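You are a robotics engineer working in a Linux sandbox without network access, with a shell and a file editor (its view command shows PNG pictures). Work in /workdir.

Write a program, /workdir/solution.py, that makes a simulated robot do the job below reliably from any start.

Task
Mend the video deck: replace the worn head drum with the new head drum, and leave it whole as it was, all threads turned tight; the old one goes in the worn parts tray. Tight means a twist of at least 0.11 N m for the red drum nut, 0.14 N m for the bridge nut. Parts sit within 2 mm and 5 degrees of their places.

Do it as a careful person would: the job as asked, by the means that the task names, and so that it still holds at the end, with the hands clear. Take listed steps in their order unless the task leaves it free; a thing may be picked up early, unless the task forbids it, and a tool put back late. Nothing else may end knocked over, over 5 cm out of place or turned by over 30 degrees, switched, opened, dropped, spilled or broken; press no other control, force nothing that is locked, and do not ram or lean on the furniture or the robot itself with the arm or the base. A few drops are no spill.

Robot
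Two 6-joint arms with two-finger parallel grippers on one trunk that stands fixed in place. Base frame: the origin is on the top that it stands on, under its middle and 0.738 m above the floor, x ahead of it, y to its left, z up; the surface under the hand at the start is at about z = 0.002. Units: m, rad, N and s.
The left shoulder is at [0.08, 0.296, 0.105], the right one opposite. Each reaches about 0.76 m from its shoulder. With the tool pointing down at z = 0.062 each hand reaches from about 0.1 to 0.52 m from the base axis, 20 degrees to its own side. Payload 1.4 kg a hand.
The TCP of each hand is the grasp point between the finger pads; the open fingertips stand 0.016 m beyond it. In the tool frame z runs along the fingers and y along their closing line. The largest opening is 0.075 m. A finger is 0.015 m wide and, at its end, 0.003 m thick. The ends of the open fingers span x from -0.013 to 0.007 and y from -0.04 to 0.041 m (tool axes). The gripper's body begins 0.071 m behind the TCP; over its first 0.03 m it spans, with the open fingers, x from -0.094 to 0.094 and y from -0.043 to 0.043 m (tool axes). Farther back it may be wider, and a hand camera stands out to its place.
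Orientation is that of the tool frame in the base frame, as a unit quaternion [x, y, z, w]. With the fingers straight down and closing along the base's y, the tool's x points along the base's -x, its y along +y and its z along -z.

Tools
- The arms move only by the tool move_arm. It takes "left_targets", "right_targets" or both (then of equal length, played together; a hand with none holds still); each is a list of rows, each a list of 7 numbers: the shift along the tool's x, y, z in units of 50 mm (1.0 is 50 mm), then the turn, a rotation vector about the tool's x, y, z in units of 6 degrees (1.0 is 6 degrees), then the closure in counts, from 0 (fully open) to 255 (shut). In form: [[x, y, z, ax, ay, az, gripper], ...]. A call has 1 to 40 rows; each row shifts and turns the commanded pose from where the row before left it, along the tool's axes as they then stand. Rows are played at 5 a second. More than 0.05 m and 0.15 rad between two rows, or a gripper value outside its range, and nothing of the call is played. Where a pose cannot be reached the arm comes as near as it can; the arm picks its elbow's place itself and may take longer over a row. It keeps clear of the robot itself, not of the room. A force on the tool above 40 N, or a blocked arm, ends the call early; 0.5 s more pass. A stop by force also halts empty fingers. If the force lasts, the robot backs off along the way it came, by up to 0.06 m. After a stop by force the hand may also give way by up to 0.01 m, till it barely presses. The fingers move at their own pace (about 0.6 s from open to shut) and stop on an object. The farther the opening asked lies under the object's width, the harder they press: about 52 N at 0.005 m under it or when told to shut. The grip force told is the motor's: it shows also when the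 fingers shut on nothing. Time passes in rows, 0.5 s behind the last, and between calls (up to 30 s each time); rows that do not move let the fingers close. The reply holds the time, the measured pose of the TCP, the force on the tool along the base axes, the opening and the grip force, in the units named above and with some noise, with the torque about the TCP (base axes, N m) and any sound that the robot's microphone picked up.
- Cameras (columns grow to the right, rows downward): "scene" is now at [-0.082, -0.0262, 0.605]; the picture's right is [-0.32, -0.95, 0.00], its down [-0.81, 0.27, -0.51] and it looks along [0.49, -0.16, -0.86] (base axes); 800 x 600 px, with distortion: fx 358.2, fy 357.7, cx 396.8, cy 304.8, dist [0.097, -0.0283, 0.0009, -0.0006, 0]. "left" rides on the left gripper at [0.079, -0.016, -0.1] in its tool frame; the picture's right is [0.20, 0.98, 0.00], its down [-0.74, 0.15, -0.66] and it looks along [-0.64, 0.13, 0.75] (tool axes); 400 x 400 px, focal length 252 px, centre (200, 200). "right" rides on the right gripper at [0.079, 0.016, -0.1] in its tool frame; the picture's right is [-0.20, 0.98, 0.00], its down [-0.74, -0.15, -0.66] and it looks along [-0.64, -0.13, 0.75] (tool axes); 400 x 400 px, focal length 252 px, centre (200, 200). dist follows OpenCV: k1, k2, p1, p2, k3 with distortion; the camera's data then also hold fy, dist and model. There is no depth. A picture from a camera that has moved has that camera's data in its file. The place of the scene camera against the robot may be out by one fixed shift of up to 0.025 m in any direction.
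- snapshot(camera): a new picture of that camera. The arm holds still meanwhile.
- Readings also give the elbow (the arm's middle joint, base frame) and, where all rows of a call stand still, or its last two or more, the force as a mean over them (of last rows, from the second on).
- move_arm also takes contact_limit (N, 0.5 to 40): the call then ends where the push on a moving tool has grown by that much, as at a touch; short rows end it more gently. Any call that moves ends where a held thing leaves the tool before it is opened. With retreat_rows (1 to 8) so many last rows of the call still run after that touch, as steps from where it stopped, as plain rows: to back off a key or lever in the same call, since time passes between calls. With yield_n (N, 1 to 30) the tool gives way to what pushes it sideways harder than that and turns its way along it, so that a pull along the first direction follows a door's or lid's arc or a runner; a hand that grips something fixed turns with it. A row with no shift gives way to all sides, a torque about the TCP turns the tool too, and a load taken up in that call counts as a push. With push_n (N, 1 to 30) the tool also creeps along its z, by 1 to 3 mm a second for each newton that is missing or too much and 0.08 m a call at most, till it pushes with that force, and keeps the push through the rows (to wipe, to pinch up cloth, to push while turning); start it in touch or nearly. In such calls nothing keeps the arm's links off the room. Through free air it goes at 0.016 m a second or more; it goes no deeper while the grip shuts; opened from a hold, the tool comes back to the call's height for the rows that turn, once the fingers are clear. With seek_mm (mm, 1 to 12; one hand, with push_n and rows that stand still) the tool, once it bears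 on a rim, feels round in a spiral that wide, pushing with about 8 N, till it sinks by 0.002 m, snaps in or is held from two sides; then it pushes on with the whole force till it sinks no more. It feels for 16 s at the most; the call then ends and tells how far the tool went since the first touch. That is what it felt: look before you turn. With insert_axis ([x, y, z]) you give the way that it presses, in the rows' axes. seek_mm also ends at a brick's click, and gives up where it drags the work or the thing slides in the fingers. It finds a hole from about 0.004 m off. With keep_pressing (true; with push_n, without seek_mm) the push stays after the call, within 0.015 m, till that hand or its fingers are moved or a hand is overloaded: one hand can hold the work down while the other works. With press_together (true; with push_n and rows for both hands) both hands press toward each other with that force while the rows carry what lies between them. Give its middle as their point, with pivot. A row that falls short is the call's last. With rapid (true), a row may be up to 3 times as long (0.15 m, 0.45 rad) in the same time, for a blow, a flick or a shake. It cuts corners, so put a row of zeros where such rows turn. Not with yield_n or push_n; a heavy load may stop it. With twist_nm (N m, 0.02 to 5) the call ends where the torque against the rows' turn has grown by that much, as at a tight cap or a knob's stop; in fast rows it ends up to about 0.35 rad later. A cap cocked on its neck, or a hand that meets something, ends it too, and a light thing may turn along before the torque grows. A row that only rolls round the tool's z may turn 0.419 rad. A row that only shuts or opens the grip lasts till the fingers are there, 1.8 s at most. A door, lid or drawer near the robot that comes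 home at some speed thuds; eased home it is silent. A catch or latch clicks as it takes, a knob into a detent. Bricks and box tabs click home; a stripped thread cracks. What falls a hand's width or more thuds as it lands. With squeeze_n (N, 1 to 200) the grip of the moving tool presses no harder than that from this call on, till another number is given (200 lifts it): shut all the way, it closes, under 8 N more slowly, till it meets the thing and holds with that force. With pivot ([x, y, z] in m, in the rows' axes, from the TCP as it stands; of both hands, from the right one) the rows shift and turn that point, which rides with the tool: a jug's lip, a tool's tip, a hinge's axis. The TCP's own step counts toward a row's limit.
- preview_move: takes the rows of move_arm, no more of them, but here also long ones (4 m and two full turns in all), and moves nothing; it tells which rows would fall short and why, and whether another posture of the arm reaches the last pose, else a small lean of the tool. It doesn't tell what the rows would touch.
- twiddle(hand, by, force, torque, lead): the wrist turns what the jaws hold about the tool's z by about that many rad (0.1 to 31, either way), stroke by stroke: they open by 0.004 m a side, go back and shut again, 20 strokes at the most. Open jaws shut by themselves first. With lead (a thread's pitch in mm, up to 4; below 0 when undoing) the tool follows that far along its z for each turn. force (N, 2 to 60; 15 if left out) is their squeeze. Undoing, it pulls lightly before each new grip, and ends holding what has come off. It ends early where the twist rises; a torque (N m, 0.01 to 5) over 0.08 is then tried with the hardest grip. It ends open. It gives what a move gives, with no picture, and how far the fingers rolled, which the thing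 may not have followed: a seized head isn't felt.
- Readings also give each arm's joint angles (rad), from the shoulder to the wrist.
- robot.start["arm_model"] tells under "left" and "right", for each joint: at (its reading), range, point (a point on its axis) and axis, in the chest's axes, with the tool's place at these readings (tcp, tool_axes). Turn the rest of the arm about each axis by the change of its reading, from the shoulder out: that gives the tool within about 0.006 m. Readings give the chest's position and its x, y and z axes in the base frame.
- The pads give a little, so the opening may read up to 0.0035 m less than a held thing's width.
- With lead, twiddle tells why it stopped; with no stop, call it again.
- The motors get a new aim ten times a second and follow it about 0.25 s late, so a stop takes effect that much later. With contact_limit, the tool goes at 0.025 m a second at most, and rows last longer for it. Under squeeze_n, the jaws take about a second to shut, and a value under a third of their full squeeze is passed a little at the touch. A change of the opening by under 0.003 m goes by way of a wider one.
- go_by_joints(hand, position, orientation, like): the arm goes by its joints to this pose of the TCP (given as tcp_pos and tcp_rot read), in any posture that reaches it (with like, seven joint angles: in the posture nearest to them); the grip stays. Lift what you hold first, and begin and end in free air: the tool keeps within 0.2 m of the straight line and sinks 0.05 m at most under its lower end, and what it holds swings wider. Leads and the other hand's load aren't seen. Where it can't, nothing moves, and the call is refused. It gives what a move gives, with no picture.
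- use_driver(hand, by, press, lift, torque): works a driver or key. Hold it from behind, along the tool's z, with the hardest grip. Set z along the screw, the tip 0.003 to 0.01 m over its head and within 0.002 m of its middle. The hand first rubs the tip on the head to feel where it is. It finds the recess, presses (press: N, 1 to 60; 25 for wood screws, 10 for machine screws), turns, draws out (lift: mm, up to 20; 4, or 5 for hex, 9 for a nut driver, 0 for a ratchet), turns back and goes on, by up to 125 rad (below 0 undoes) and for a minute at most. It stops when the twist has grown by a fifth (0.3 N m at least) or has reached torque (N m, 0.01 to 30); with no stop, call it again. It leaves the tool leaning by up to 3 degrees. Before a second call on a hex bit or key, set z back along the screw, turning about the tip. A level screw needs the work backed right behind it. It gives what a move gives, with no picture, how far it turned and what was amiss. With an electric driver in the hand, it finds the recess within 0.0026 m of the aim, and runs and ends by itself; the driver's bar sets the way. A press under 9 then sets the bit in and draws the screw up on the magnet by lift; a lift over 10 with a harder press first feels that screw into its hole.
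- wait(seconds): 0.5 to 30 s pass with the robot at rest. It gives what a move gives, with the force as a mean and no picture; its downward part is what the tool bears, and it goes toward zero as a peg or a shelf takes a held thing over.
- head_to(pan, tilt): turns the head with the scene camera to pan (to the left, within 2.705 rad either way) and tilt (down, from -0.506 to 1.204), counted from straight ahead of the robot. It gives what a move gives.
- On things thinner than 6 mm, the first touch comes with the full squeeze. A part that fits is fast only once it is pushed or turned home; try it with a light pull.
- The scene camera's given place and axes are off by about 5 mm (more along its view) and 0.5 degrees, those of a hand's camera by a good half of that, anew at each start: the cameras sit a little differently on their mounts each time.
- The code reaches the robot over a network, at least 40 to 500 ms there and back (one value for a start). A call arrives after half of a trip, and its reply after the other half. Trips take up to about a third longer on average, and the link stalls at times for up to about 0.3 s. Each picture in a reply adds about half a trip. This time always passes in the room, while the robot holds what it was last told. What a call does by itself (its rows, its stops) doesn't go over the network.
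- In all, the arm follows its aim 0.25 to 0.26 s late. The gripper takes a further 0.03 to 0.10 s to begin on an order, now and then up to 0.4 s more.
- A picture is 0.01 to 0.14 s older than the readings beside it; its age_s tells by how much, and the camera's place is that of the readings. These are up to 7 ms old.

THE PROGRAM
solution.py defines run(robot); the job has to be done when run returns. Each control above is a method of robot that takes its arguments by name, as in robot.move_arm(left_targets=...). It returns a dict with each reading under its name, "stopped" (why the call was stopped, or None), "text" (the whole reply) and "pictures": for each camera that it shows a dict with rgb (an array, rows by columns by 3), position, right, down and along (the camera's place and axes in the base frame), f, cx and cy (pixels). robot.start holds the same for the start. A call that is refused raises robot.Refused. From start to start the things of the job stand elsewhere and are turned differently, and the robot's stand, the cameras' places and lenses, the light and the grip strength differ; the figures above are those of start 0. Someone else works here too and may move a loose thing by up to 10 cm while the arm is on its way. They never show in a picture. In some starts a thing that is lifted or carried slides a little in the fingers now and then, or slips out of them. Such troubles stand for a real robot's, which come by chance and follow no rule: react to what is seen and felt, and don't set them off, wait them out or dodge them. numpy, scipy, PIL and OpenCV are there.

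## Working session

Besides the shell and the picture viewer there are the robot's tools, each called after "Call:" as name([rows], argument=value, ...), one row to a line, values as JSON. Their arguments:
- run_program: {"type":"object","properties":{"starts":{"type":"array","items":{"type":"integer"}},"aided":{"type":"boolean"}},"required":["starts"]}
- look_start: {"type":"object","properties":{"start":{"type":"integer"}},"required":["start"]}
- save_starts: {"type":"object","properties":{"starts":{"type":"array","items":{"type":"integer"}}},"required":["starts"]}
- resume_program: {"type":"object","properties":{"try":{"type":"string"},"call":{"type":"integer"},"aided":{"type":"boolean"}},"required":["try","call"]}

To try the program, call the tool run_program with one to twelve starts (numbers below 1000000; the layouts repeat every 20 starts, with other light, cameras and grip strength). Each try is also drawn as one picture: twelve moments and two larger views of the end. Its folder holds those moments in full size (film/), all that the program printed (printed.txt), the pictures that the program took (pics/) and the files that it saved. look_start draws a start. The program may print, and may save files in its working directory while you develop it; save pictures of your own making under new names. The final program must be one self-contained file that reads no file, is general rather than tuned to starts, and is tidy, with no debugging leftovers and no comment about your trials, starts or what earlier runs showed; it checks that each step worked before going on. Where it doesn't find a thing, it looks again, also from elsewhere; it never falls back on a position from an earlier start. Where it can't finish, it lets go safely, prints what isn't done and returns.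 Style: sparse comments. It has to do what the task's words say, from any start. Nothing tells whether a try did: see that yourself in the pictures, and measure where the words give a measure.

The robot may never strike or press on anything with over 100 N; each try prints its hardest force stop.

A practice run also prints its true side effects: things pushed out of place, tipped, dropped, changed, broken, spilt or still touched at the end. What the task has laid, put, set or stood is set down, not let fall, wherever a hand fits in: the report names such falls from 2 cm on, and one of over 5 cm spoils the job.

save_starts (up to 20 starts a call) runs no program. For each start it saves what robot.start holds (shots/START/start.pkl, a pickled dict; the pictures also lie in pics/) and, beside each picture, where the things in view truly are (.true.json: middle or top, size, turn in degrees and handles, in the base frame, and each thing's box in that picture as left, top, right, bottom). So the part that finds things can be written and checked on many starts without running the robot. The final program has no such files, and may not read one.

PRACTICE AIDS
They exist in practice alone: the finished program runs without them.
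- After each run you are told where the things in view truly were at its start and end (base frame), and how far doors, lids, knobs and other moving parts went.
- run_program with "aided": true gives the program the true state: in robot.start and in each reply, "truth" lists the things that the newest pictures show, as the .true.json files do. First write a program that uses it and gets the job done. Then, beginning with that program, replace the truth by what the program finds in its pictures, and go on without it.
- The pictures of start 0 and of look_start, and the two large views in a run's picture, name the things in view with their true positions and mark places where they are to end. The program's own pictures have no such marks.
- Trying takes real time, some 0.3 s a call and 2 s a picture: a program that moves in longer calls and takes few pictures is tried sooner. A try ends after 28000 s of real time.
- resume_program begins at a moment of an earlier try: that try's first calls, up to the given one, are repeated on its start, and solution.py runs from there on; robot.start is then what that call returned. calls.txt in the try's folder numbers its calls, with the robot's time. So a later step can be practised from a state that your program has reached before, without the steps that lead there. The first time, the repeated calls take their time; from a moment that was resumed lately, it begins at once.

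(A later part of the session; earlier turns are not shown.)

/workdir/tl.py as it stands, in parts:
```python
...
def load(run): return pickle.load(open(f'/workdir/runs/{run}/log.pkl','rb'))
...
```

Call:
run_program(starts=[12,16,17,0,2,4,7,9,10,13,15,19], aided=true)

```text
start 12: the program ran to its end; ended at 576 s after 230 calls; force stops 0; side effects: none; picture: runs/021_start12/film.png
truly, at the start (base frame, m): video deck middle [0.357, -0.228, 0.056], turned -44.0 degrees; new head drum middle [0.559, -0.393, 0.023], turned 141.0 degrees; drum rotor middle [0.375, -0.21, 0.071], turned -44.0 degrees; earth bridge middle [0.375, -0.21, 0.097], turned -44.0 degrees; red drum nut middle [0.375, -0.21, 0.083], turned -44.0 degrees; bridge nut middle [0.329, -0.166, 0.11], turned -44.0 degrees; bridge nut middle [0.421, -0.255, 0.11], turned -44.0 degrees; worn head drum middle [0.375, -0.21, 0.055], turned -44.0 degrees; worn parts tray top [0.181, -0.027, 0.006], turned -28.0 degrees; drum pad middle [0.529, -0.364, 0.007], turned -75.0 degrees; video deck leaflet middle [0.496, -0.009, 0.135], turned -34.0 degrees; worn parts tray middle [0.181, -0.027, 0.017], turned -28.0 degrees
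truly, at the end (base frame, m): video deck middle [0.357, -0.229, 0.056], turned -44.0 degrees; new head drum middle [0.559, -0.393, 0.023], turned 141.0 degrees; drum rotor middle [0.434, -0.244, 0.047], turned -177.0 degrees; earth bridge middle [0.31, -0.453, 0.006], turned -32.0 degrees; red drum nut middle [0.489, -0.311, 0.014], turned 123.0 degrees; bridge nut middle [0.268, -0.361, 0.007], turned -57.0 degrees; bridge nut middle [0.38, -0.463, 0.007], turned 55.0 degrees; worn head drum middle [0.434, -0.194, 0.04], turned -153.0 degrees; worn parts tray top [0.181, -0.027, 0.006], turned -28.0 degrees; worn parts tray middle [0.181, -0.027, 0.017], turned -28.0 degrees; video deck leaflet middle [0.496, -0.009, 0.135], turned -34.0 degrees
mishaps: []

start 16: the program ran to its end; ended at 552 s after 211 calls; force stops 0; side effects: none; picture: runs/021_start16/film.png
truly, at the start (base frame, m): video deck middle [0.367, -0.21, 0.056], turned -44.0 degrees; new head drum middle [0.361, -0.459, 0.012], turned -65.0 degrees; drum rotor middle [0.385, -0.192, 0.071], turned -44.0 degrees; earth bridge middle [0.385, -0.192, 0.097], turned -44.0 degrees; red drum nut middle [0.385, -0.192, 0.083], turned -44.0 degrees; bridge nut middle [0.339, -0.147, 0.11], turned -44.0 degrees; bridge nut middle [0.431, -0.236, 0.11], turned -44.0 degrees; worn head drum middle [0.385, -0.192, 0.055], turned -44.0 degrees; worn parts tray top [0.164, -0.067, 0.006], turned -63.0 degrees; drum pad middle [0.516, -0.378, 0.007], turned -45.0 degrees; video deck leaflet middle [0.618, -0.132, 0.135], turned -48.0 degrees; worn parts tray middle [0.164, -0.067, 0.017], turned -63.0 degrees
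truly, at the end (base frame, m): video deck middle [0.368, -0.21, 0.056], turned -44.0 degrees; new head drum middle [0.361, -0.459, 0.012], turned -65.0 degrees; drum rotor middle [0.385, -0.192, 0.071], turned -44.0 degrees; earth bridge middle [0.265, -0.461, 0.006], turned -99.0 degrees; red drum nut middle [0.386, -0.175, 0.088], turned -45.0 degrees; bridge nut middle [0.392, -0.063, 0.009], turned -119.0 degrees; worn head drum middle [0.385, -0.192, 0.055], turned -44.0 degrees; worn parts tray top [0.164, -0.067, 0.006], turned -63.0 degrees; worn parts tray middle [0.164, -0.067, 0.017], turned -63.0 degrees
mishaps: ['the worn head drum is not on its seat call 177']

start 17: the program ran to its end; ended at 642 s after 214 calls; force stops 0; side effects: none; picture: runs/021_start17/film.png
truly, at the start (base frame, m): video deck middle [0.403, -0.225, 0.056], turned -46.0 degrees; new head drum middle [0.521, -0.461, 0.023], turned -146.0 degrees; drum rotor middle [0.421, -0.208, 0.071], turned -46.0 degrees; earth bridge middle [0.421, -0.208, 0.097], turned -46.0 degrees; red drum nut middle [0.421, -0.208, 0.083], turned -46.0 degrees; bridge nut middle [0.376, -0.161, 0.11], turned -46.0 degrees; bridge nut middle [0.465, -0.254, 0.11], turned -46.0 degrees; worn head drum middle [0.421, -0.208, 0.055], turned -46.0 degrees; worn parts tray top [0.281, -0.019, 0.006], turned -47.0 degrees; drum pad middle [0.513, -0.425, 0.007], turned -56.0 degrees; worn parts tray middle [0.281, -0.019, 0.017], turned -47.0 degrees; video deck leaflet middle [0.53, 0.018, 0.135], turned -42.0 degrees
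truly, at the end (base frame, m): video deck middle [0.403, -0.225, 0.056], turned -46.0 degrees; new head drum middle [0.521, -0.461, 0.023], turned -146.0 degrees; drum rotor middle [0.421, -0.208, 0.071], turned -71.0 degrees; earth bridge middle [0.31, -0.443, 0.006], turned -59.0 degrees; red drum nut middle [0.421, -0.208, 0.089], turned 30.0 degrees; bridge nut middle [0.277, -0.388, 0.019], turned 24.0 degrees; bridge nut middle [0.344, -0.498, 0.019], turned 28.0 degrees; worn head drum middle [0.421, -0.208, 0.055], turned -46.0 degrees; worn parts tray top [0.281, -0.019, 0.006], turned -47.0 degrees; worn parts tray middle [0.281, -0.019, 0.017], turned -47.0 degrees; video deck leaflet middle [0.53, 0.018, 0.135], turned -42.0 degrees
mishaps: ['the worn head drum is not on its seat call 180']

start 0: the program ran to its end; ended at 413 s after 146 calls; force stops 0; side effects: none; picture: runs/021_start0/film.png
truly, at the start (base frame, m): video deck middle [0.354, -0.177, 0.056], turned -50.0 degrees; new head drum middle [0.522, -0.371, 0.023], turned -13.0 degrees; drum rotor middle [0.373, -0.161, 0.071], turned -50.0 degrees; earth bridge middle [0.373, -0.161, 0.097], turned -50.0 degrees; bridge nut middle [0.332, -0.112, 0.11], turned -50.0 degrees; bridge nut middle [0.414, -0.21, 0.11], turned -50.0 degrees; worn head drum middle [0.373, -0.161, 0.055], turned -50.0 degrees; worn parts tray top [0.128, -0.083, 0.006], turned -28.0 degrees; drum pad middle [0.495, -0.363, 0.007], turned -27.0 degrees; video deck leaflet middle [0.607, -0.055, 0.135], turned -43.0 degrees; worn parts tray middle [0.128, -0.083, 0.017], turned -28.0 degrees
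truly, at the end (base frame, m): video deck middle [0.354, -0.178, 0.056], turned -50.0 degrees; new head drum middle [0.522, -0.371, 0.023], turned -13.0 degrees; drum rotor middle [0.373, -0.161, 0.071], turned -50.0 degrees; earth bridge middle [0.373, -0.162, 0.097], turned -50.0 degrees; bridge nut middle [0.332, -0.113, 0.115], turned 40.0 degrees; bridge nut middle [0.414, -0.21, 0.115], turned 45.0 degrees; worn head drum middle [0.373, -0.161, 0.055], turned -50.0 degrees; worn parts tray top [0.128, -0.083, 0.006], turned -28.0 degrees; worn parts tray middle [0.128, -0.083, 0.017], turned -28.0 degrees; video deck leaflet middle [0.607, -0.055, 0.135], turned -43.0 degrees
mishaps: []

start 2: the program ran to its end; ended at 585 s after 205 calls; force stops 0; side effects: none; picture: runs/021_start2/film.png
truly, at the start (base frame, m): video deck middle [0.396, -0.248, 0.056], turned -58.0 degrees; new head drum middle [0.337, -0.454, 0.011], turned 13.0 degrees; drum rotor middle [0.417, -0.235, 0.071], turned -58.0 degrees; earth bridge middle [0.417, -0.235, 0.097], turned -58.0 degrees; red drum nut middle [0.417, -0.235, 0.083], turned -58.0 degrees; bridge nut middle [0.383, -0.18, 0.11], turned -58.0 degrees; bridge nut middle [0.451, -0.289, 0.11], turned -58.0 degrees; worn head drum middle [0.417, -0.235, 0.055], turned -58.0 degrees; worn parts tray top [0.26, -0.028, 0.006], turned -60.0 degrees; drum pad middle [0.552, -0.413, 0.007], turned -45.0 degrees; video deck leaflet middle [0.642, -0.137, 0.135], turned -40.0 degrees; worn parts tray middle [0.26, -0.028, 0.017], turned -60.0 degrees
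truly, at the end (base frame, m): video deck middle [0.396, -0.248, 0.056], turned -58.0 degrees; new head drum middle [0.337, -0.454, 0.011], turned 13.0 degrees; drum rotor middle [0.417, -0.235, 0.071], turned -56.0 degrees; earth bridge middle [0.251, -0.467, 0.006], turned -104.0 degrees; red drum nut middle [0.417, -0.235, 0.089], turned 33.0 degrees; bridge nut middle [0.267, -0.405, 0.019], turned -19.0 degrees; bridge nut middle [0.236, -0.529, 0.019], turned -14.0 degrees; worn head drum middle [0.417, -0.235, 0.055], turned -58.0 degrees; worn parts tray top [0.26, -0.028, 0.006], turned -60.0 degrees; worn parts tray middle [0.26, -0.028, 0.017], turned -60.0 degrees
mishaps: ['the worn head drum is not on its seat call 171']

start 4: the program ran to its end; ended at 389 s after 145 calls; force stops 0; side effects: none; picture: runs/021_start4/film.png
truly, at the start (base frame, m): video deck middle [0.42, -0.255, 0.056], turned -51.0 degrees; new head drum middle [0.498, -0.531, 0.013], turned -160.0 degrees; drum rotor middle [0.439, -0.239, 0.071], turned -51.0 degrees; earth bridge middle [0.439, -0.239, 0.097], turned -51.0 degrees; red drum nut middle [0.439, -0.239, 0.083], turned -51.0 degrees; bridge nut middle [0.399, -0.189, 0.11], turned -51.0 degrees; bridge nut middle [0.479, -0.289, 0.11], turned -51.0 degrees; worn head drum middle [0.439, -0.239, 0.055], turned -51.0 degrees; worn parts tray top [0.289, 0.007, 0.006], turned -28.0 degrees; drum pad middle [0.552, -0.413, 0.007], turned -45.0 degrees; worn parts tray middle [0.289, 0.007, 0.017], turned -28.0 degrees; video deck leaflet middle [0.671, -0.142, 0.135], turned -48.0 degrees
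truly, at the end (base frame, m): video deck middle [0.42, -0.255, 0.056], turned -51.0 degrees; new head drum middle [0.498, -0.531, 0.013], turned -160.0 degrees; drum rotor middle [0.439, -0.239, 0.071], turned -51.0 degrees; earth bridge middle [0.439, -0.24, 0.097], turned -51.0 degrees; bridge nut middle [0.529, -0.176, 0.013], turned 69.0 degrees; worn head drum middle [0.439, -0.239, 0.055], turned -51.0 degrees; worn parts tray top [0.289, 0.007, 0.006], turned -28.0 degrees; worn parts tray middle [0.289, 0.007, 0.017], turned -28.0 degrees
mishaps: []

start 7: the program ran to its end; ended at 460 s after 155 calls; force stops 0; side effects: none; picture: runs/021_start7/film.png
truly, at the start (base frame, m): video deck middle [0.424, -0.238, 0.056], turned -71.0 degrees; new head drum middle [0.385, -0.516, 0.011], turned 176.0 degrees; drum rotor middle [0.447, -0.229, 0.071], turned -71.0 degrees; earth bridge middle [0.447, -0.229, 0.097], turned -71.0 degrees; red drum nut middle [0.447, -0.229, 0.083], turned -71.0 degrees; bridge nut middle [0.426, -0.169, 0.11], turned -71.0 degrees; bridge nut middle [0.468, -0.29, 0.11], turned -71.0 degrees; worn head drum middle [0.447, -0.229, 0.055], turned -71.0 degrees; worn parts tray top [0.243, -0.077, 0.006], turned -50.0 degrees; drum pad middle [0.552, -0.413, 0.007], turned -45.0 degrees; worn parts tray middle [0.243, -0.077, 0.017], turned -50.0 degrees; video deck leaflet middle [0.592, -0.053, 0.135], turned -44.0 degrees
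truly, at the end (base frame, m): video deck middle [0.423, -0.238, 0.056], turned -71.0 degrees; new head drum middle [0.385, -0.516, 0.011], turned 176.0 degrees; drum rotor middle [0.447, -0.23, 0.071], turned -71.0 degrees; earth bridge middle [0.447, -0.229, 0.097], turned -71.0 degrees; red drum nut middle [0.447, -0.23, 0.083], turned -71.0 degrees; bridge nut middle [0.426, -0.169, 0.115], turned 18.0 degrees; bridge nut middle [0.412, -0.321, 0.033], turned -169.0 degrees; worn head drum middle [0.447, -0.23, 0.055], turned -71.0 degrees; worn parts tray top [0.243, -0.077, 0.006], turned -50.0 degrees; worn parts tray middle [0.243, -0.077, 0.017], turned -50.0 degrees; video deck leaflet middle [0.592, -0.053, 0.135], turned -44.0 degrees
mishaps: []

start 9: the program ran to its end; ended at 444 s after 150 calls; force stops 0; side effects: none; picture: runs/021_start9/film.png
truly, at the start (base frame, m): video deck middle [0.368, -0.225, 0.056], turned -67.0 degrees; new head drum middle [0.605, -0.332, 0.022], turned -149.0 degrees; drum rotor middle [0.391, -0.216, 0.071], turned -67.0 degrees; earth bridge middle [0.391, -0.216, 0.097], turned -67.0 degrees; red drum nut middle [0.391, -0.216, 0.083], turned -67.0 degrees; bridge nut middle [0.367, -0.157, 0.11], turned -67.0 degrees; bridge nut middle [0.416, -0.275, 0.11], turned -68.0 degrees; worn head drum middle [0.391, -0.216, 0.055], turned -67.0 degrees; worn parts tray top [0.188, -0.057, 0.006], turned -35.0 degrees; drum pad middle [0.565, -0.354, 0.007], turned -59.0 degrees; video deck leaflet middle [0.606, -0.095, 0.135], turned -43.0 degrees; worn parts tray middle [0.188, -0.057, 0.017], turned -35.0 degrees
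truly, at the end (base frame, m): video deck middle [0.368, -0.226, 0.056], turned -67.0 degrees; new head drum middle [0.605, -0.332, 0.022], turned -149.0 degrees; drum rotor middle [0.391, -0.216, 0.071], turned -67.0 degrees; earth bridge middle [0.391, -0.216, 0.097], turned -68.0 degrees; red drum nut middle [0.391, -0.216, 0.083], turned -67.0 degrees; bridge nut middle [0.367, -0.157, 0.115], turned 12.0 degrees; bridge nut middle [0.416, -0.275, 0.115], turned 22.0 degrees; worn head drum middle [0.391, -0.216, 0.055], turned -67.0 degrees; worn parts tray top [0.188, -0.057, 0.006], turned -35.0 degrees; worn parts tray middle [0.188, -0.057, 0.017], turned -35.0 degrees
mishaps: []

start 10: the program ran to its end; ended at 601 s after 227 calls; force stops 0; side effects: none; picture: runs/021_start10/film.png
truly, at the start (base frame, m): video deck middle [0.325, -0.251, 0.056], turned -34.0 degrees; new head drum middle [0.477, -0.433, 0.018], turned -13.0 degrees; drum rotor middle [0.339, -0.23, 0.071], turned -34.0 degrees; earth bridge middle [0.339, -0.23, 0.097], turned -34.0 degrees; red drum nut middle [0.339, -0.23, 0.083], turned -34.0 degrees; bridge nut middle [0.286, -0.194, 0.11], turned -34.0 degrees; bridge nut middle [0.392, -0.266, 0.11], turned -34.0 degrees; worn head drum middle [0.339, -0.23, 0.055], turned -34.0 degrees; worn parts tray top [0.192, -0.072, 0.006], turned -45.0 degrees; drum pad middle [0.516, -0.377, 0.007], turned -45.0 degrees; worn parts tray middle [0.192, -0.072, 0.017], turned -45.0 degrees; video deck leaflet middle [0.606, -0.056, 0.135], turned -43.0 degrees
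truly, at the end (base frame, m): video deck middle [0.325, -0.251, 0.056], turned -34.0 degrees; new head drum middle [0.477, -0.433, 0.018], turned -13.0 degrees; drum rotor middle [0.339, -0.23, 0.071], turned -40.0 degrees; earth bridge middle [0.306, -0.444, 0.006], turned -30.0 degrees; red drum nut middle [0.339, -0.23, 0.089], turned 59.0 degrees; bridge nut middle [0.234, -0.217, 0.037], turned -37.0 degrees; bridge nut middle [0.362, -0.477, 0.017], turned 58.0 degrees; worn head drum middle [0.34, -0.23, 0.055], turned -33.0 degrees; worn parts tray top [0.192, -0.072, 0.006], turned -45.0 degrees; worn parts tray middle [0.192, -0.072, 0.017], turned -45.0 degrees; video deck leaflet middle [0.606, -0.056, 0.135], turned -43.0 degrees
mishaps: []

start 13: the program ran to its end; ended at 547 s after 224 calls; force stops 0; side effects: none; picture: runs/021_start13/film.png
truly, at the start (base frame, m): video deck middle [0.347, -0.277, 0.056], turned -34.0 degrees; new head drum middle [0.485, -0.472, 0.013], turned -137.0 degrees; drum rotor middle [0.361, -0.256, 0.071], turned -34.0 degrees; earth bridge middle [0.361, -0.256, 0.097], turned -34.0 degrees; bridge nut middle [0.308, -0.22, 0.11], turned -34.0 degrees; bridge nut middle [0.414, -0.293, 0.11], turned -35.0 degrees; worn head drum middle [0.361, -0.256, 0.055], turned -34.0 degrees; worn parts tray top [0.135, -0.125, 0.006], turned -57.0 degrees; drum pad middle [0.516, -0.378, 0.007], turned -45.0 degrees; video deck leaflet middle [0.514, -0.044, 0.135], turned -38.0 degrees; worn parts tray middle [0.135, -0.125, 0.017], turned -57.0 degrees
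truly, at the end (base frame, m): video deck middle [0.347, -0.277, 0.056], turned -35.0 degrees; new head drum middle [0.485, -0.472, 0.013], turned -137.0 degrees; drum rotor middle [0.361, -0.257, 0.071], turned -29.0 degrees; earth bridge middle [0.27, -0.453, 0.006], turned -97.0 degrees; red drum nut middle [0.361, -0.256, 0.089], turned 42.0 degrees; bridge nut middle [0.436, -0.117, 0.013], turned -118.0 degrees; worn head drum middle [0.361, -0.256, 0.055], turned -35.0 degrees; worn parts tray top [0.135, -0.125, 0.006], turned -57.0 degrees; video deck leaflet middle [0.514, -0.044, 0.135], turned -38.0 degrees; worn parts tray middle [0.135, -0.125, 0.017], turned -57.0 degrees
mishaps: []

start 15: the program ran to its end; ended at 579 s after 212 calls; force stops 0; side effects: none; picture: runs/021_start15/film.png
truly, at the start (base frame, m): video deck middle [0.415, -0.253, 0.056], turned -33.0 degrees; new head drum middle [0.643, -0.369, 0.013], turned -141.0 degrees; drum rotor middle [0.429, -0.232, 0.071], turned -33.0 degrees; earth bridge middle [0.429, -0.232, 0.097], turned -33.0 degrees; red drum nut middle [0.428, -0.232, 0.083], turned -33.0 degrees; bridge nut middle [0.375, -0.198, 0.11], turned -33.0 degrees; bridge nut middle [0.482, -0.267, 0.11], turned -33.0 degrees; worn head drum middle [0.429, -0.232, 0.055], turned -33.0 degrees; worn parts tray top [0.185, -0.122, 0.006], turned -51.0 degrees; drum pad middle [0.552, -0.413, 0.007], turned -45.0 degrees; video deck leaflet middle [0.61, -0.104, 0.135], turned -41.0 degrees; worn parts tray middle [0.185, -0.122, 0.017], turned -51.0 degrees
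truly, at the end (base frame, m): video deck middle [0.415, -0.254, 0.056], turned -33.0 degrees; new head drum middle [0.643, -0.369, 0.013], turned -141.0 degrees; drum rotor middle [0.428, -0.233, 0.071], turned -39.0 degrees; earth bridge middle [0.314, -0.455, 0.006], turned -30.0 degrees; red drum nut middle [0.433, -0.248, 0.088], turned -14.0 degrees; bridge nut middle [0.258, -0.422, 0.017], turned 62.0 degrees; bridge nut middle [0.451, -0.324, 0.036], turned -56.0 degrees; worn head drum middle [0.428, -0.233, 0.055], turned -33.0 degrees; worn parts tray top [0.185, -0.122, 0.006], turned -51.0 degrees; worn parts tray middle [0.185, -0.122, 0.017], turned -51.0 degrees
mishaps: ['the worn head drum is not on its seat call 178']

start 19: the program ran to its end; ended at 307 s after 112 calls; force stops 0; side effects: none; picture: runs/021_start19/film.png
truly, at the start (base frame, m): video deck middle [0.435, -0.231, 0.056], turned -52.0 degrees; new head drum middle [0.505, -0.517, 0.013], turned 129.0 degrees; drum rotor middle [0.454, -0.216, 0.071], turned -52.0 degrees; earth bridge middle [0.454, -0.216, 0.097], turned -52.0 degrees; red drum nut middle [0.454, -0.216, 0.083], turned -52.0 degrees; bridge nut middle [0.415, -0.165, 0.11], turned -52.0 degrees; bridge nut middle [0.493, -0.267, 0.11], turned -52.0 degrees; worn head drum middle [0.454, -0.216, 0.055], turned -52.0 degrees; worn parts tray top [0.263, -0.074, 0.006], turned -63.0 degrees; drum pad middle [0.587, -0.378, 0.007], turned -45.0 degrees; worn parts tray middle [0.263, -0.074, 0.017], turned -63.0 degrees; video deck leaflet middle [0.603, -0.039, 0.135], turned -39.0 degrees
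truly, at the end (base frame, m): video deck middle [0.435, -0.231, 0.056], turned -52.0 degrees; new head drum middle [0.505, -0.517, 0.013], turned 129.0 degrees; drum rotor middle [0.455, -0.216, 0.071], turned -52.0 degrees; earth bridge middle [0.455, -0.216, 0.097], turned -52.0 degrees; bridge nut middle [0.416, -0.165, 0.115], turned 36.0 degrees; bridge nut middle [0.494, -0.267, 0.11], turned 43.0 degrees; worn head drum middle [0.455, -0.216, 0.055], turned -52.0 degrees; worn parts tray top [0.263, -0.074, 0.006], turned -63.0 degrees; worn parts tray middle [0.263, -0.074, 0.017], turned -63.0 degrees; video deck leaflet middle [0.603, -0.039, 0.135], turned -39.0 degrees
mishaps: ['the arm stopped: stopped in row 26 (right hand): the held thing left the tool; the commanded pose is now the measured one call 77']
```

```bash
cd /workdir; grep -n -B12 -A6 "held thing left" runs/021_start19/out.txt | grep -v correct | cut -c1-170 | sed 's/  */ /g' | head -30; for s in 0 9 10; do grep -A2 DROP runs/021_start$s/out.txt | grep -v '^--' | cut -c1-90 | sed 's/  */ /g'; done
```

```text
109- c71 t233.9 n1 deck[ 63.8 25.2 130.2] h-56.1 l9.9 lag[-0.7 1.3 -4.3][-0.2 0.5 0.6] F[5.6, 0.7, 2.2] Mz0.04 w37.1
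110- [pic 19 call 72]
111- watch_deck [0.97, 1.0] deck [ 425. -240.3 0.8] -53.81 res [ 0.5 -0.7 0.5] -0.12
112- sight_seated second bridge nut [0.94] h -0.35 [0.8 0. 0.2] [ 0. 0. -0.1]
113- c73 t235.9 n4 deck[ 64.3 25.1 116. ] h-56.4 l9.3 lag[-0.3 0.6 1.9][-0. -0.5 0.2] F[-6.1, 0.7, -3.3] Mz0.0 w37.1
115- c74 t236.9 n1 deck[ 64.8 25.1 115.7] h-56.4 l9.3 lag[-0.2 0.6 3.2][-0.1 -0.5 0.4] F[4.8, 0.0, 2.7] Mz-0.04 w37.1
117- c75 t237.9 n1 deck[ 65. 24.2 112.7] h-56.6 l9.0 lag[-0.7 -0.1 1.4][-0. -0. 0.3] F[-4.4, -0.5, -2.1] Mz0.02 w37.1
119- c76 t238.9 n1 deck[ 64.8 25. 113.4] h-56.8 l9.1 lag[-0.7 0. 0.8][-0.1 -0.1 0.2] F[2.2, 0.5, 0.4] Mz0.03 w37.1
121: >> stopped in row 26 (right hand): the held thing left the tool; the commanded pose is now the measured one
122- c77 t246.5 n264 deck[ 67. 27.1 113.9] h-31.5 l9.8 lag[0. 0. 0.][0. 0. 0.] F[5.9, -1.1, 3.7] Mz0.06 w20.7
123: !! MISHAP the arm stopped: stopped in row 26 (right hand): the held thing left the tool; the commanded pose is now the measured one call 77
124-recover
125- c79 t249.3 n1 deck[ 66.3 26.3 113.8] h-31.5 l9.6 lag[-1. 0. -0.2][0.2 0.2 0. ] F[-0.9, -1.1, -0.3] Mz0.03 w34.7
126- c80 t250.7 n3 deck[ 66.7 26.4 140.5] h-31.6 l9.7 lag[-0.8 -0.3 1.6][ 0.3 0. -0.1] F[-6.9, -1.4, -4.3] Mz-0.02 w34.7
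127- c81 t252.1 n3 deck[ 66.3 26.5 141.5] h-32.0 l10.2 lag[-0.7 0.3 -4.6][ 0.3 1.4 -0.4] F[0.9, 0.3, -0.1] Mz0.02 w34.7
128-c83 t254.5 n1 deck[ 66.2 26.6 141.8] h-32.0 l10.4 lag[0. 0.1 0.3][-0.1 -0.2 -0. ] F[-0.3, -0.2, -0.4] Mz0.01 w74.5
129-TOUR
DROP first bridge nut 16.99586312152057 [-2.2 7. 0. ]
c64 t217.1 n2 deck[-72.2 28.4 165.1] h94.4 l3.6 lag[ 0.9 -1.6 -2.9][-0.2 0.4 -0.2] F[0.4
c65 t218.3 n1 deck[-71.5 28.3 165.9] h94.4 l3.7 lag[ 1.2 -2.2 -2.1][-0.1 0.3 -0.2] F[0.6
DROP second bridge nut 17.032430433494405 [-12. 5.5 0. ]
c93 t331.3 n2 deck[ 46.7 18.8 158.1] h74.2 l4.5 lag[ 1.8 1.2 -1.6][0.2 0.1 0.2] F[5.5, 0
c94 t333.0 n1 deck[ 46.8 18.1 157.5] h74.2 l4.4 lag[ 1.4 0.7 -2.2][0.2 0.3 0.1] F[0.0, -
DROP bridge 33.9936497121304 [ 5.3 -7.7 0. ]
c109 t352.5 n3 deck[ 4.7 23.7 173. ] h-49.8 l5.5 lag[-0.2 0.6 -3. ][-0.3 0.4 -0. ] F[-
c110 t354.0 n1 deck[ 4.1 23.9 173. ] h-49.7 l5.4 lag[-0.5 1.2 -3. ][-0.4 0.4 0.1] F[-
DROP first bridge nut 18.352473009060017 [-6.8 6.2 0. ]
c67 t234.7 n2 deck[-76.5 20.2 162.6] h84.9 l5.8 lag[ 0.9 0.4 -0.2][-0.2 0.2 0.1] F[4.3
c68 t236.1 n1 deck[-76.3 20.3 162.6] h84.9 l5.8 lag[ 1. 0.3 -0.2][-0.3 0.1 0. ] F[1.5
DROP second bridge nut 19.16929224735534 [-0.2 2.6 0. ]
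c96 t353.9 n2 deck[ 60.5 25.6 162.4] h64.0 l7.8 lag[-0.5 -0.2 0.2][ 0.2 0.2 -0. ] F[5.0
c97 t355.6 n1 deck[ 60.1 24.9 161.9] h64.0 l7.8 lag[-1.3 -0.1 -0.2][ 0.1 0.2 -0. ] F[1.0
DROP bridge 36.347515280185085 [ 6.5 -7.9 0. ]
c113 t379.1 n3 deck[ 5.1 29.6 174.2] h-67.2 l7.2 lag[ 0.3 0.4 -3.6][-0.4 0.7 0.1] F[-
c114 t380.7 n1 deck[ 4.2 29.7 175. ] h-67.1 l7.4 lag[-0. 1.2 -2.9][-0.4 0.5 0.2] F[0
DROP first bridge nut 27.778670411822628 [ 2. -4.4 0. ]
>> heard: thud
c63 t218.8 n3 deck[-59.7 20. 171.8] h83.8 l3.5 lag[-2.1 0.1 -0.1][ 0. 0.6 -0.1] F[-2.
DROP second bridge nut 31.105689252071862 [8.5 8.1 0. ]
c94 t338.5 n3 deck[ 67.6 42.7 175.9] h65.2 l9.3 lag[ 0.2 0.6 -3.4][-0.2 0.6 0.3] F[-4.
c95 t339.9 n1 deck[ 67.8 42.5 176. ] h65.0 l9.4 lag[ 0.2 0.3 -3.3][-0. 0.6 0.1] F[-0.
DROP drum nut 28.959369943459354 [ 0.3 -7.1 0. ]
c153 t494.0 n3 deck[ 6.1 17.5 146.3] h73.3 l0.0 lag[ 0.4 0.9 -1.7][-0. 0. -0.] F[0.7, 
c154 t495.4 n1 deck[ 6.9 17.7 147.2] h73.2 l0.2 lag[ 1.1 0.6 -0.8][ 0.1 -0.1 -0.1] F[-0
DROP rotor 20.113128560523954 [-9.1 0.8 0. ]
c170 t516.6 n2 deck[-12.8 17.4 134.4] h-33.8 l0.4 lag[-2. 0.2 -3. ][-0.2 0.4 0.2] F[0
c171 t517.7 n1 deck[-12.4 16.9 135.8] h-33.9 l0.1 lag[-2. -0.4 -1.6][-0. 0.1 0.1] F[-
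DROP worn head drum 32.14971002771876 [ -2.9 -11.4 0. ]
c190 t538.3 n3 deck[ 5.3 11.2 150.9] h-33.9 l0.2 lag[ 1. 1.5 -0.8][-0.1 0.2 -0.1] F[-
c191 t539.4 n1 deck[ 4.8 11.1 152.6] h-33.8 l0.3 lag[0.6 1.7 0.9][-0.2 0.3 -0. ] F[-3.4
```

```bash
cd /workdir && export OMP_NUM_THREADS=1; cat > t12.py <<'E'
from tl import *
for s in (12,16,17,2,4,7,10,13,15):
    L=load(f'021_start{s}');seen={}
    for e in L[-14:]:
        for t in e['truth'] or []:
            if 'centre' in t and any(k in t['name'] for k in ('nut','rotor','worn head','bridge')):
                seen[(t['name'],tuple(np.round(t['centre'],2)))]=(t['name'],t['centre'],t['tilt'],t['foot_top_z'])
    print(s,len(L))
    for v in seen.values():
        if v[2]>3 or 'nut' in v[0]: print('   ',*v)
E
python3 t12.py
```

```text
12 52
    drum rotor [0.434, -0.244, 0.047] 90 [0.018, 0.076]
    red drum nut [0.489, -0.311, 0.014] 90 [-0.003, 0.031]
    bridge nut [0.268, -0.361, 0.007] 180 [0.0, 0.014]
    bridge nut [0.38, -0.463, 0.007] 0 [0.0, 0.014]
    worn head drum [0.434, -0.194, 0.04] 165 [0.021, 0.059]
16 50
    red drum nut [0.386, -0.175, 0.088] 92 [0.074, 0.102]
    bridge nut [0.392, -0.063, 0.009] 180 [0.002, 0.016]
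    bridge nut [0.255, -0.524, 0.017] 3 [0.009, 0.024]
17 50
    red drum nut [0.421, -0.208, 0.089] 0 [0.082, 0.096]
    bridge nut [0.277, -0.388, 0.019] 0 [0.012, 0.026]
    bridge nut [0.344, -0.498, 0.019] 0 [0.012, 0.026]
2 50
    red drum nut [0.417, -0.235, 0.089] 0 [0.082, 0.096]
    bridge nut [0.267, -0.405, 0.019] 0 [0.012, 0.026]
    bridge nut [0.236, -0.529, 0.019] 0 [0.012, 0.026]
4 40
    red drum nut [0.439, -0.239, 0.083] 0 [0.076, 0.09]
    bridge nut [0.475, -0.213, 0.033] 0 [0.026, 0.04]
    bridge nut [0.529, -0.176, 0.013] 90 [-0.002, 0.028]
7 43
    red drum nut [0.447, -0.23, 0.083] 0 [0.076, 0.09]
    bridge nut [0.426, -0.169, 0.115] 0 [0.108, 0.122]
    bridge nut [0.412, -0.321, 0.033] 180 [0.026, 0.04]
10 53
    red drum nut [0.339, -0.23, 0.089] 0 [0.082, 0.096]
    bridge nut [0.234, -0.217, 0.037] 90 [0.023, 0.051]
    bridge nut [0.362, -0.477, 0.017] 3 [0.009, 0.024]
13 51
    red drum nut [0.361, -0.256, 0.089] 0 [0.082, 0.096]
    bridge nut [0.436, -0.117, 0.013] 90 [-0.002, 0.029]
    bridge nut [0.263, -0.519, 0.017] 3 [0.009, 0.024]
15 49
    red drum nut [0.433, -0.248, 0.088] 92 [0.074, 0.102]
    bridge nut [0.258, -0.422, 0.017] 3 [0.009, 0.024]
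    bridge nut [0.451, -0.324, 0.036] 46 [0.02, 0.052]
```

```bash
cd /workdir; ls; cat mk.sh; wc -l src/*; ls runs | tail -30
```

```text
arm0.py
arm1.py
ba0.py
ba1.py
ba2.py
ba3.py
ba4.py
ba5.py
c0.pkl
dv.py
e1.py
e10.py
e11.py
e12.py
e13.py
e14.py
e2.py
e3.py
e4.py
e5.py
e6.py
e7.py
e8.py
e9.py
ed.py
f0.py
f1.py
f2.py
fp.json
gs.py
it1.pkl
k1.pkl
k1.py
k2.py
k3.py
kin.py
lib0.py
m0.py
m1.py
main.py
mk.sh
old_solution.py
p0.json
p1.json
p19.py
p2.json
p20.py
p3.json
pics
pv.py
runs
shots
sm.py
solution.py
src
src_018
start0
summ.py
t1.py
t10.py
t11.py
t12.py
t2.py
t3.py
t4.py
t5.py
t6.py
t7.py
t8.py
t9.py
tl.py
v
vis0.py
vw.py
x0.py
#!/bin/bash
# usage: mk.sh final | mk.sh "RESUME=None;LAST=99" [extra.py]
cd /workdir; cat src/a_vision.py src/b_arm.py src/c_job.py > main.py
if [ "$1" = final ]; then cp main.py solution.py; else ( cat main.py src/dev.py; echo "RESUME=None;LAST=99;SKIP=();TRIES=4"; echo "$1"; shift; cat "$@" /dev/null ) > solution.py; fi
python3 -c "import solution"
  442 src/a_vision.py
  286 src/b_arm.py
  656 src/c_job.py
   98 src/dev.py
 1482 total
017_start0
017_start1
017_start2
017_start3
018_start1
018_start4
018_start5
018_start6
019_start10
019_start7
019_start8
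019_start9
020_start11
020_start13
020_start14
020_start15
020_start18
020_start19
021_start0
021_start10
021_start12
021_start13
021_start15
021_start16
021_start17
021_start19
021_start2
021_start4
021_start7
021_start9
```

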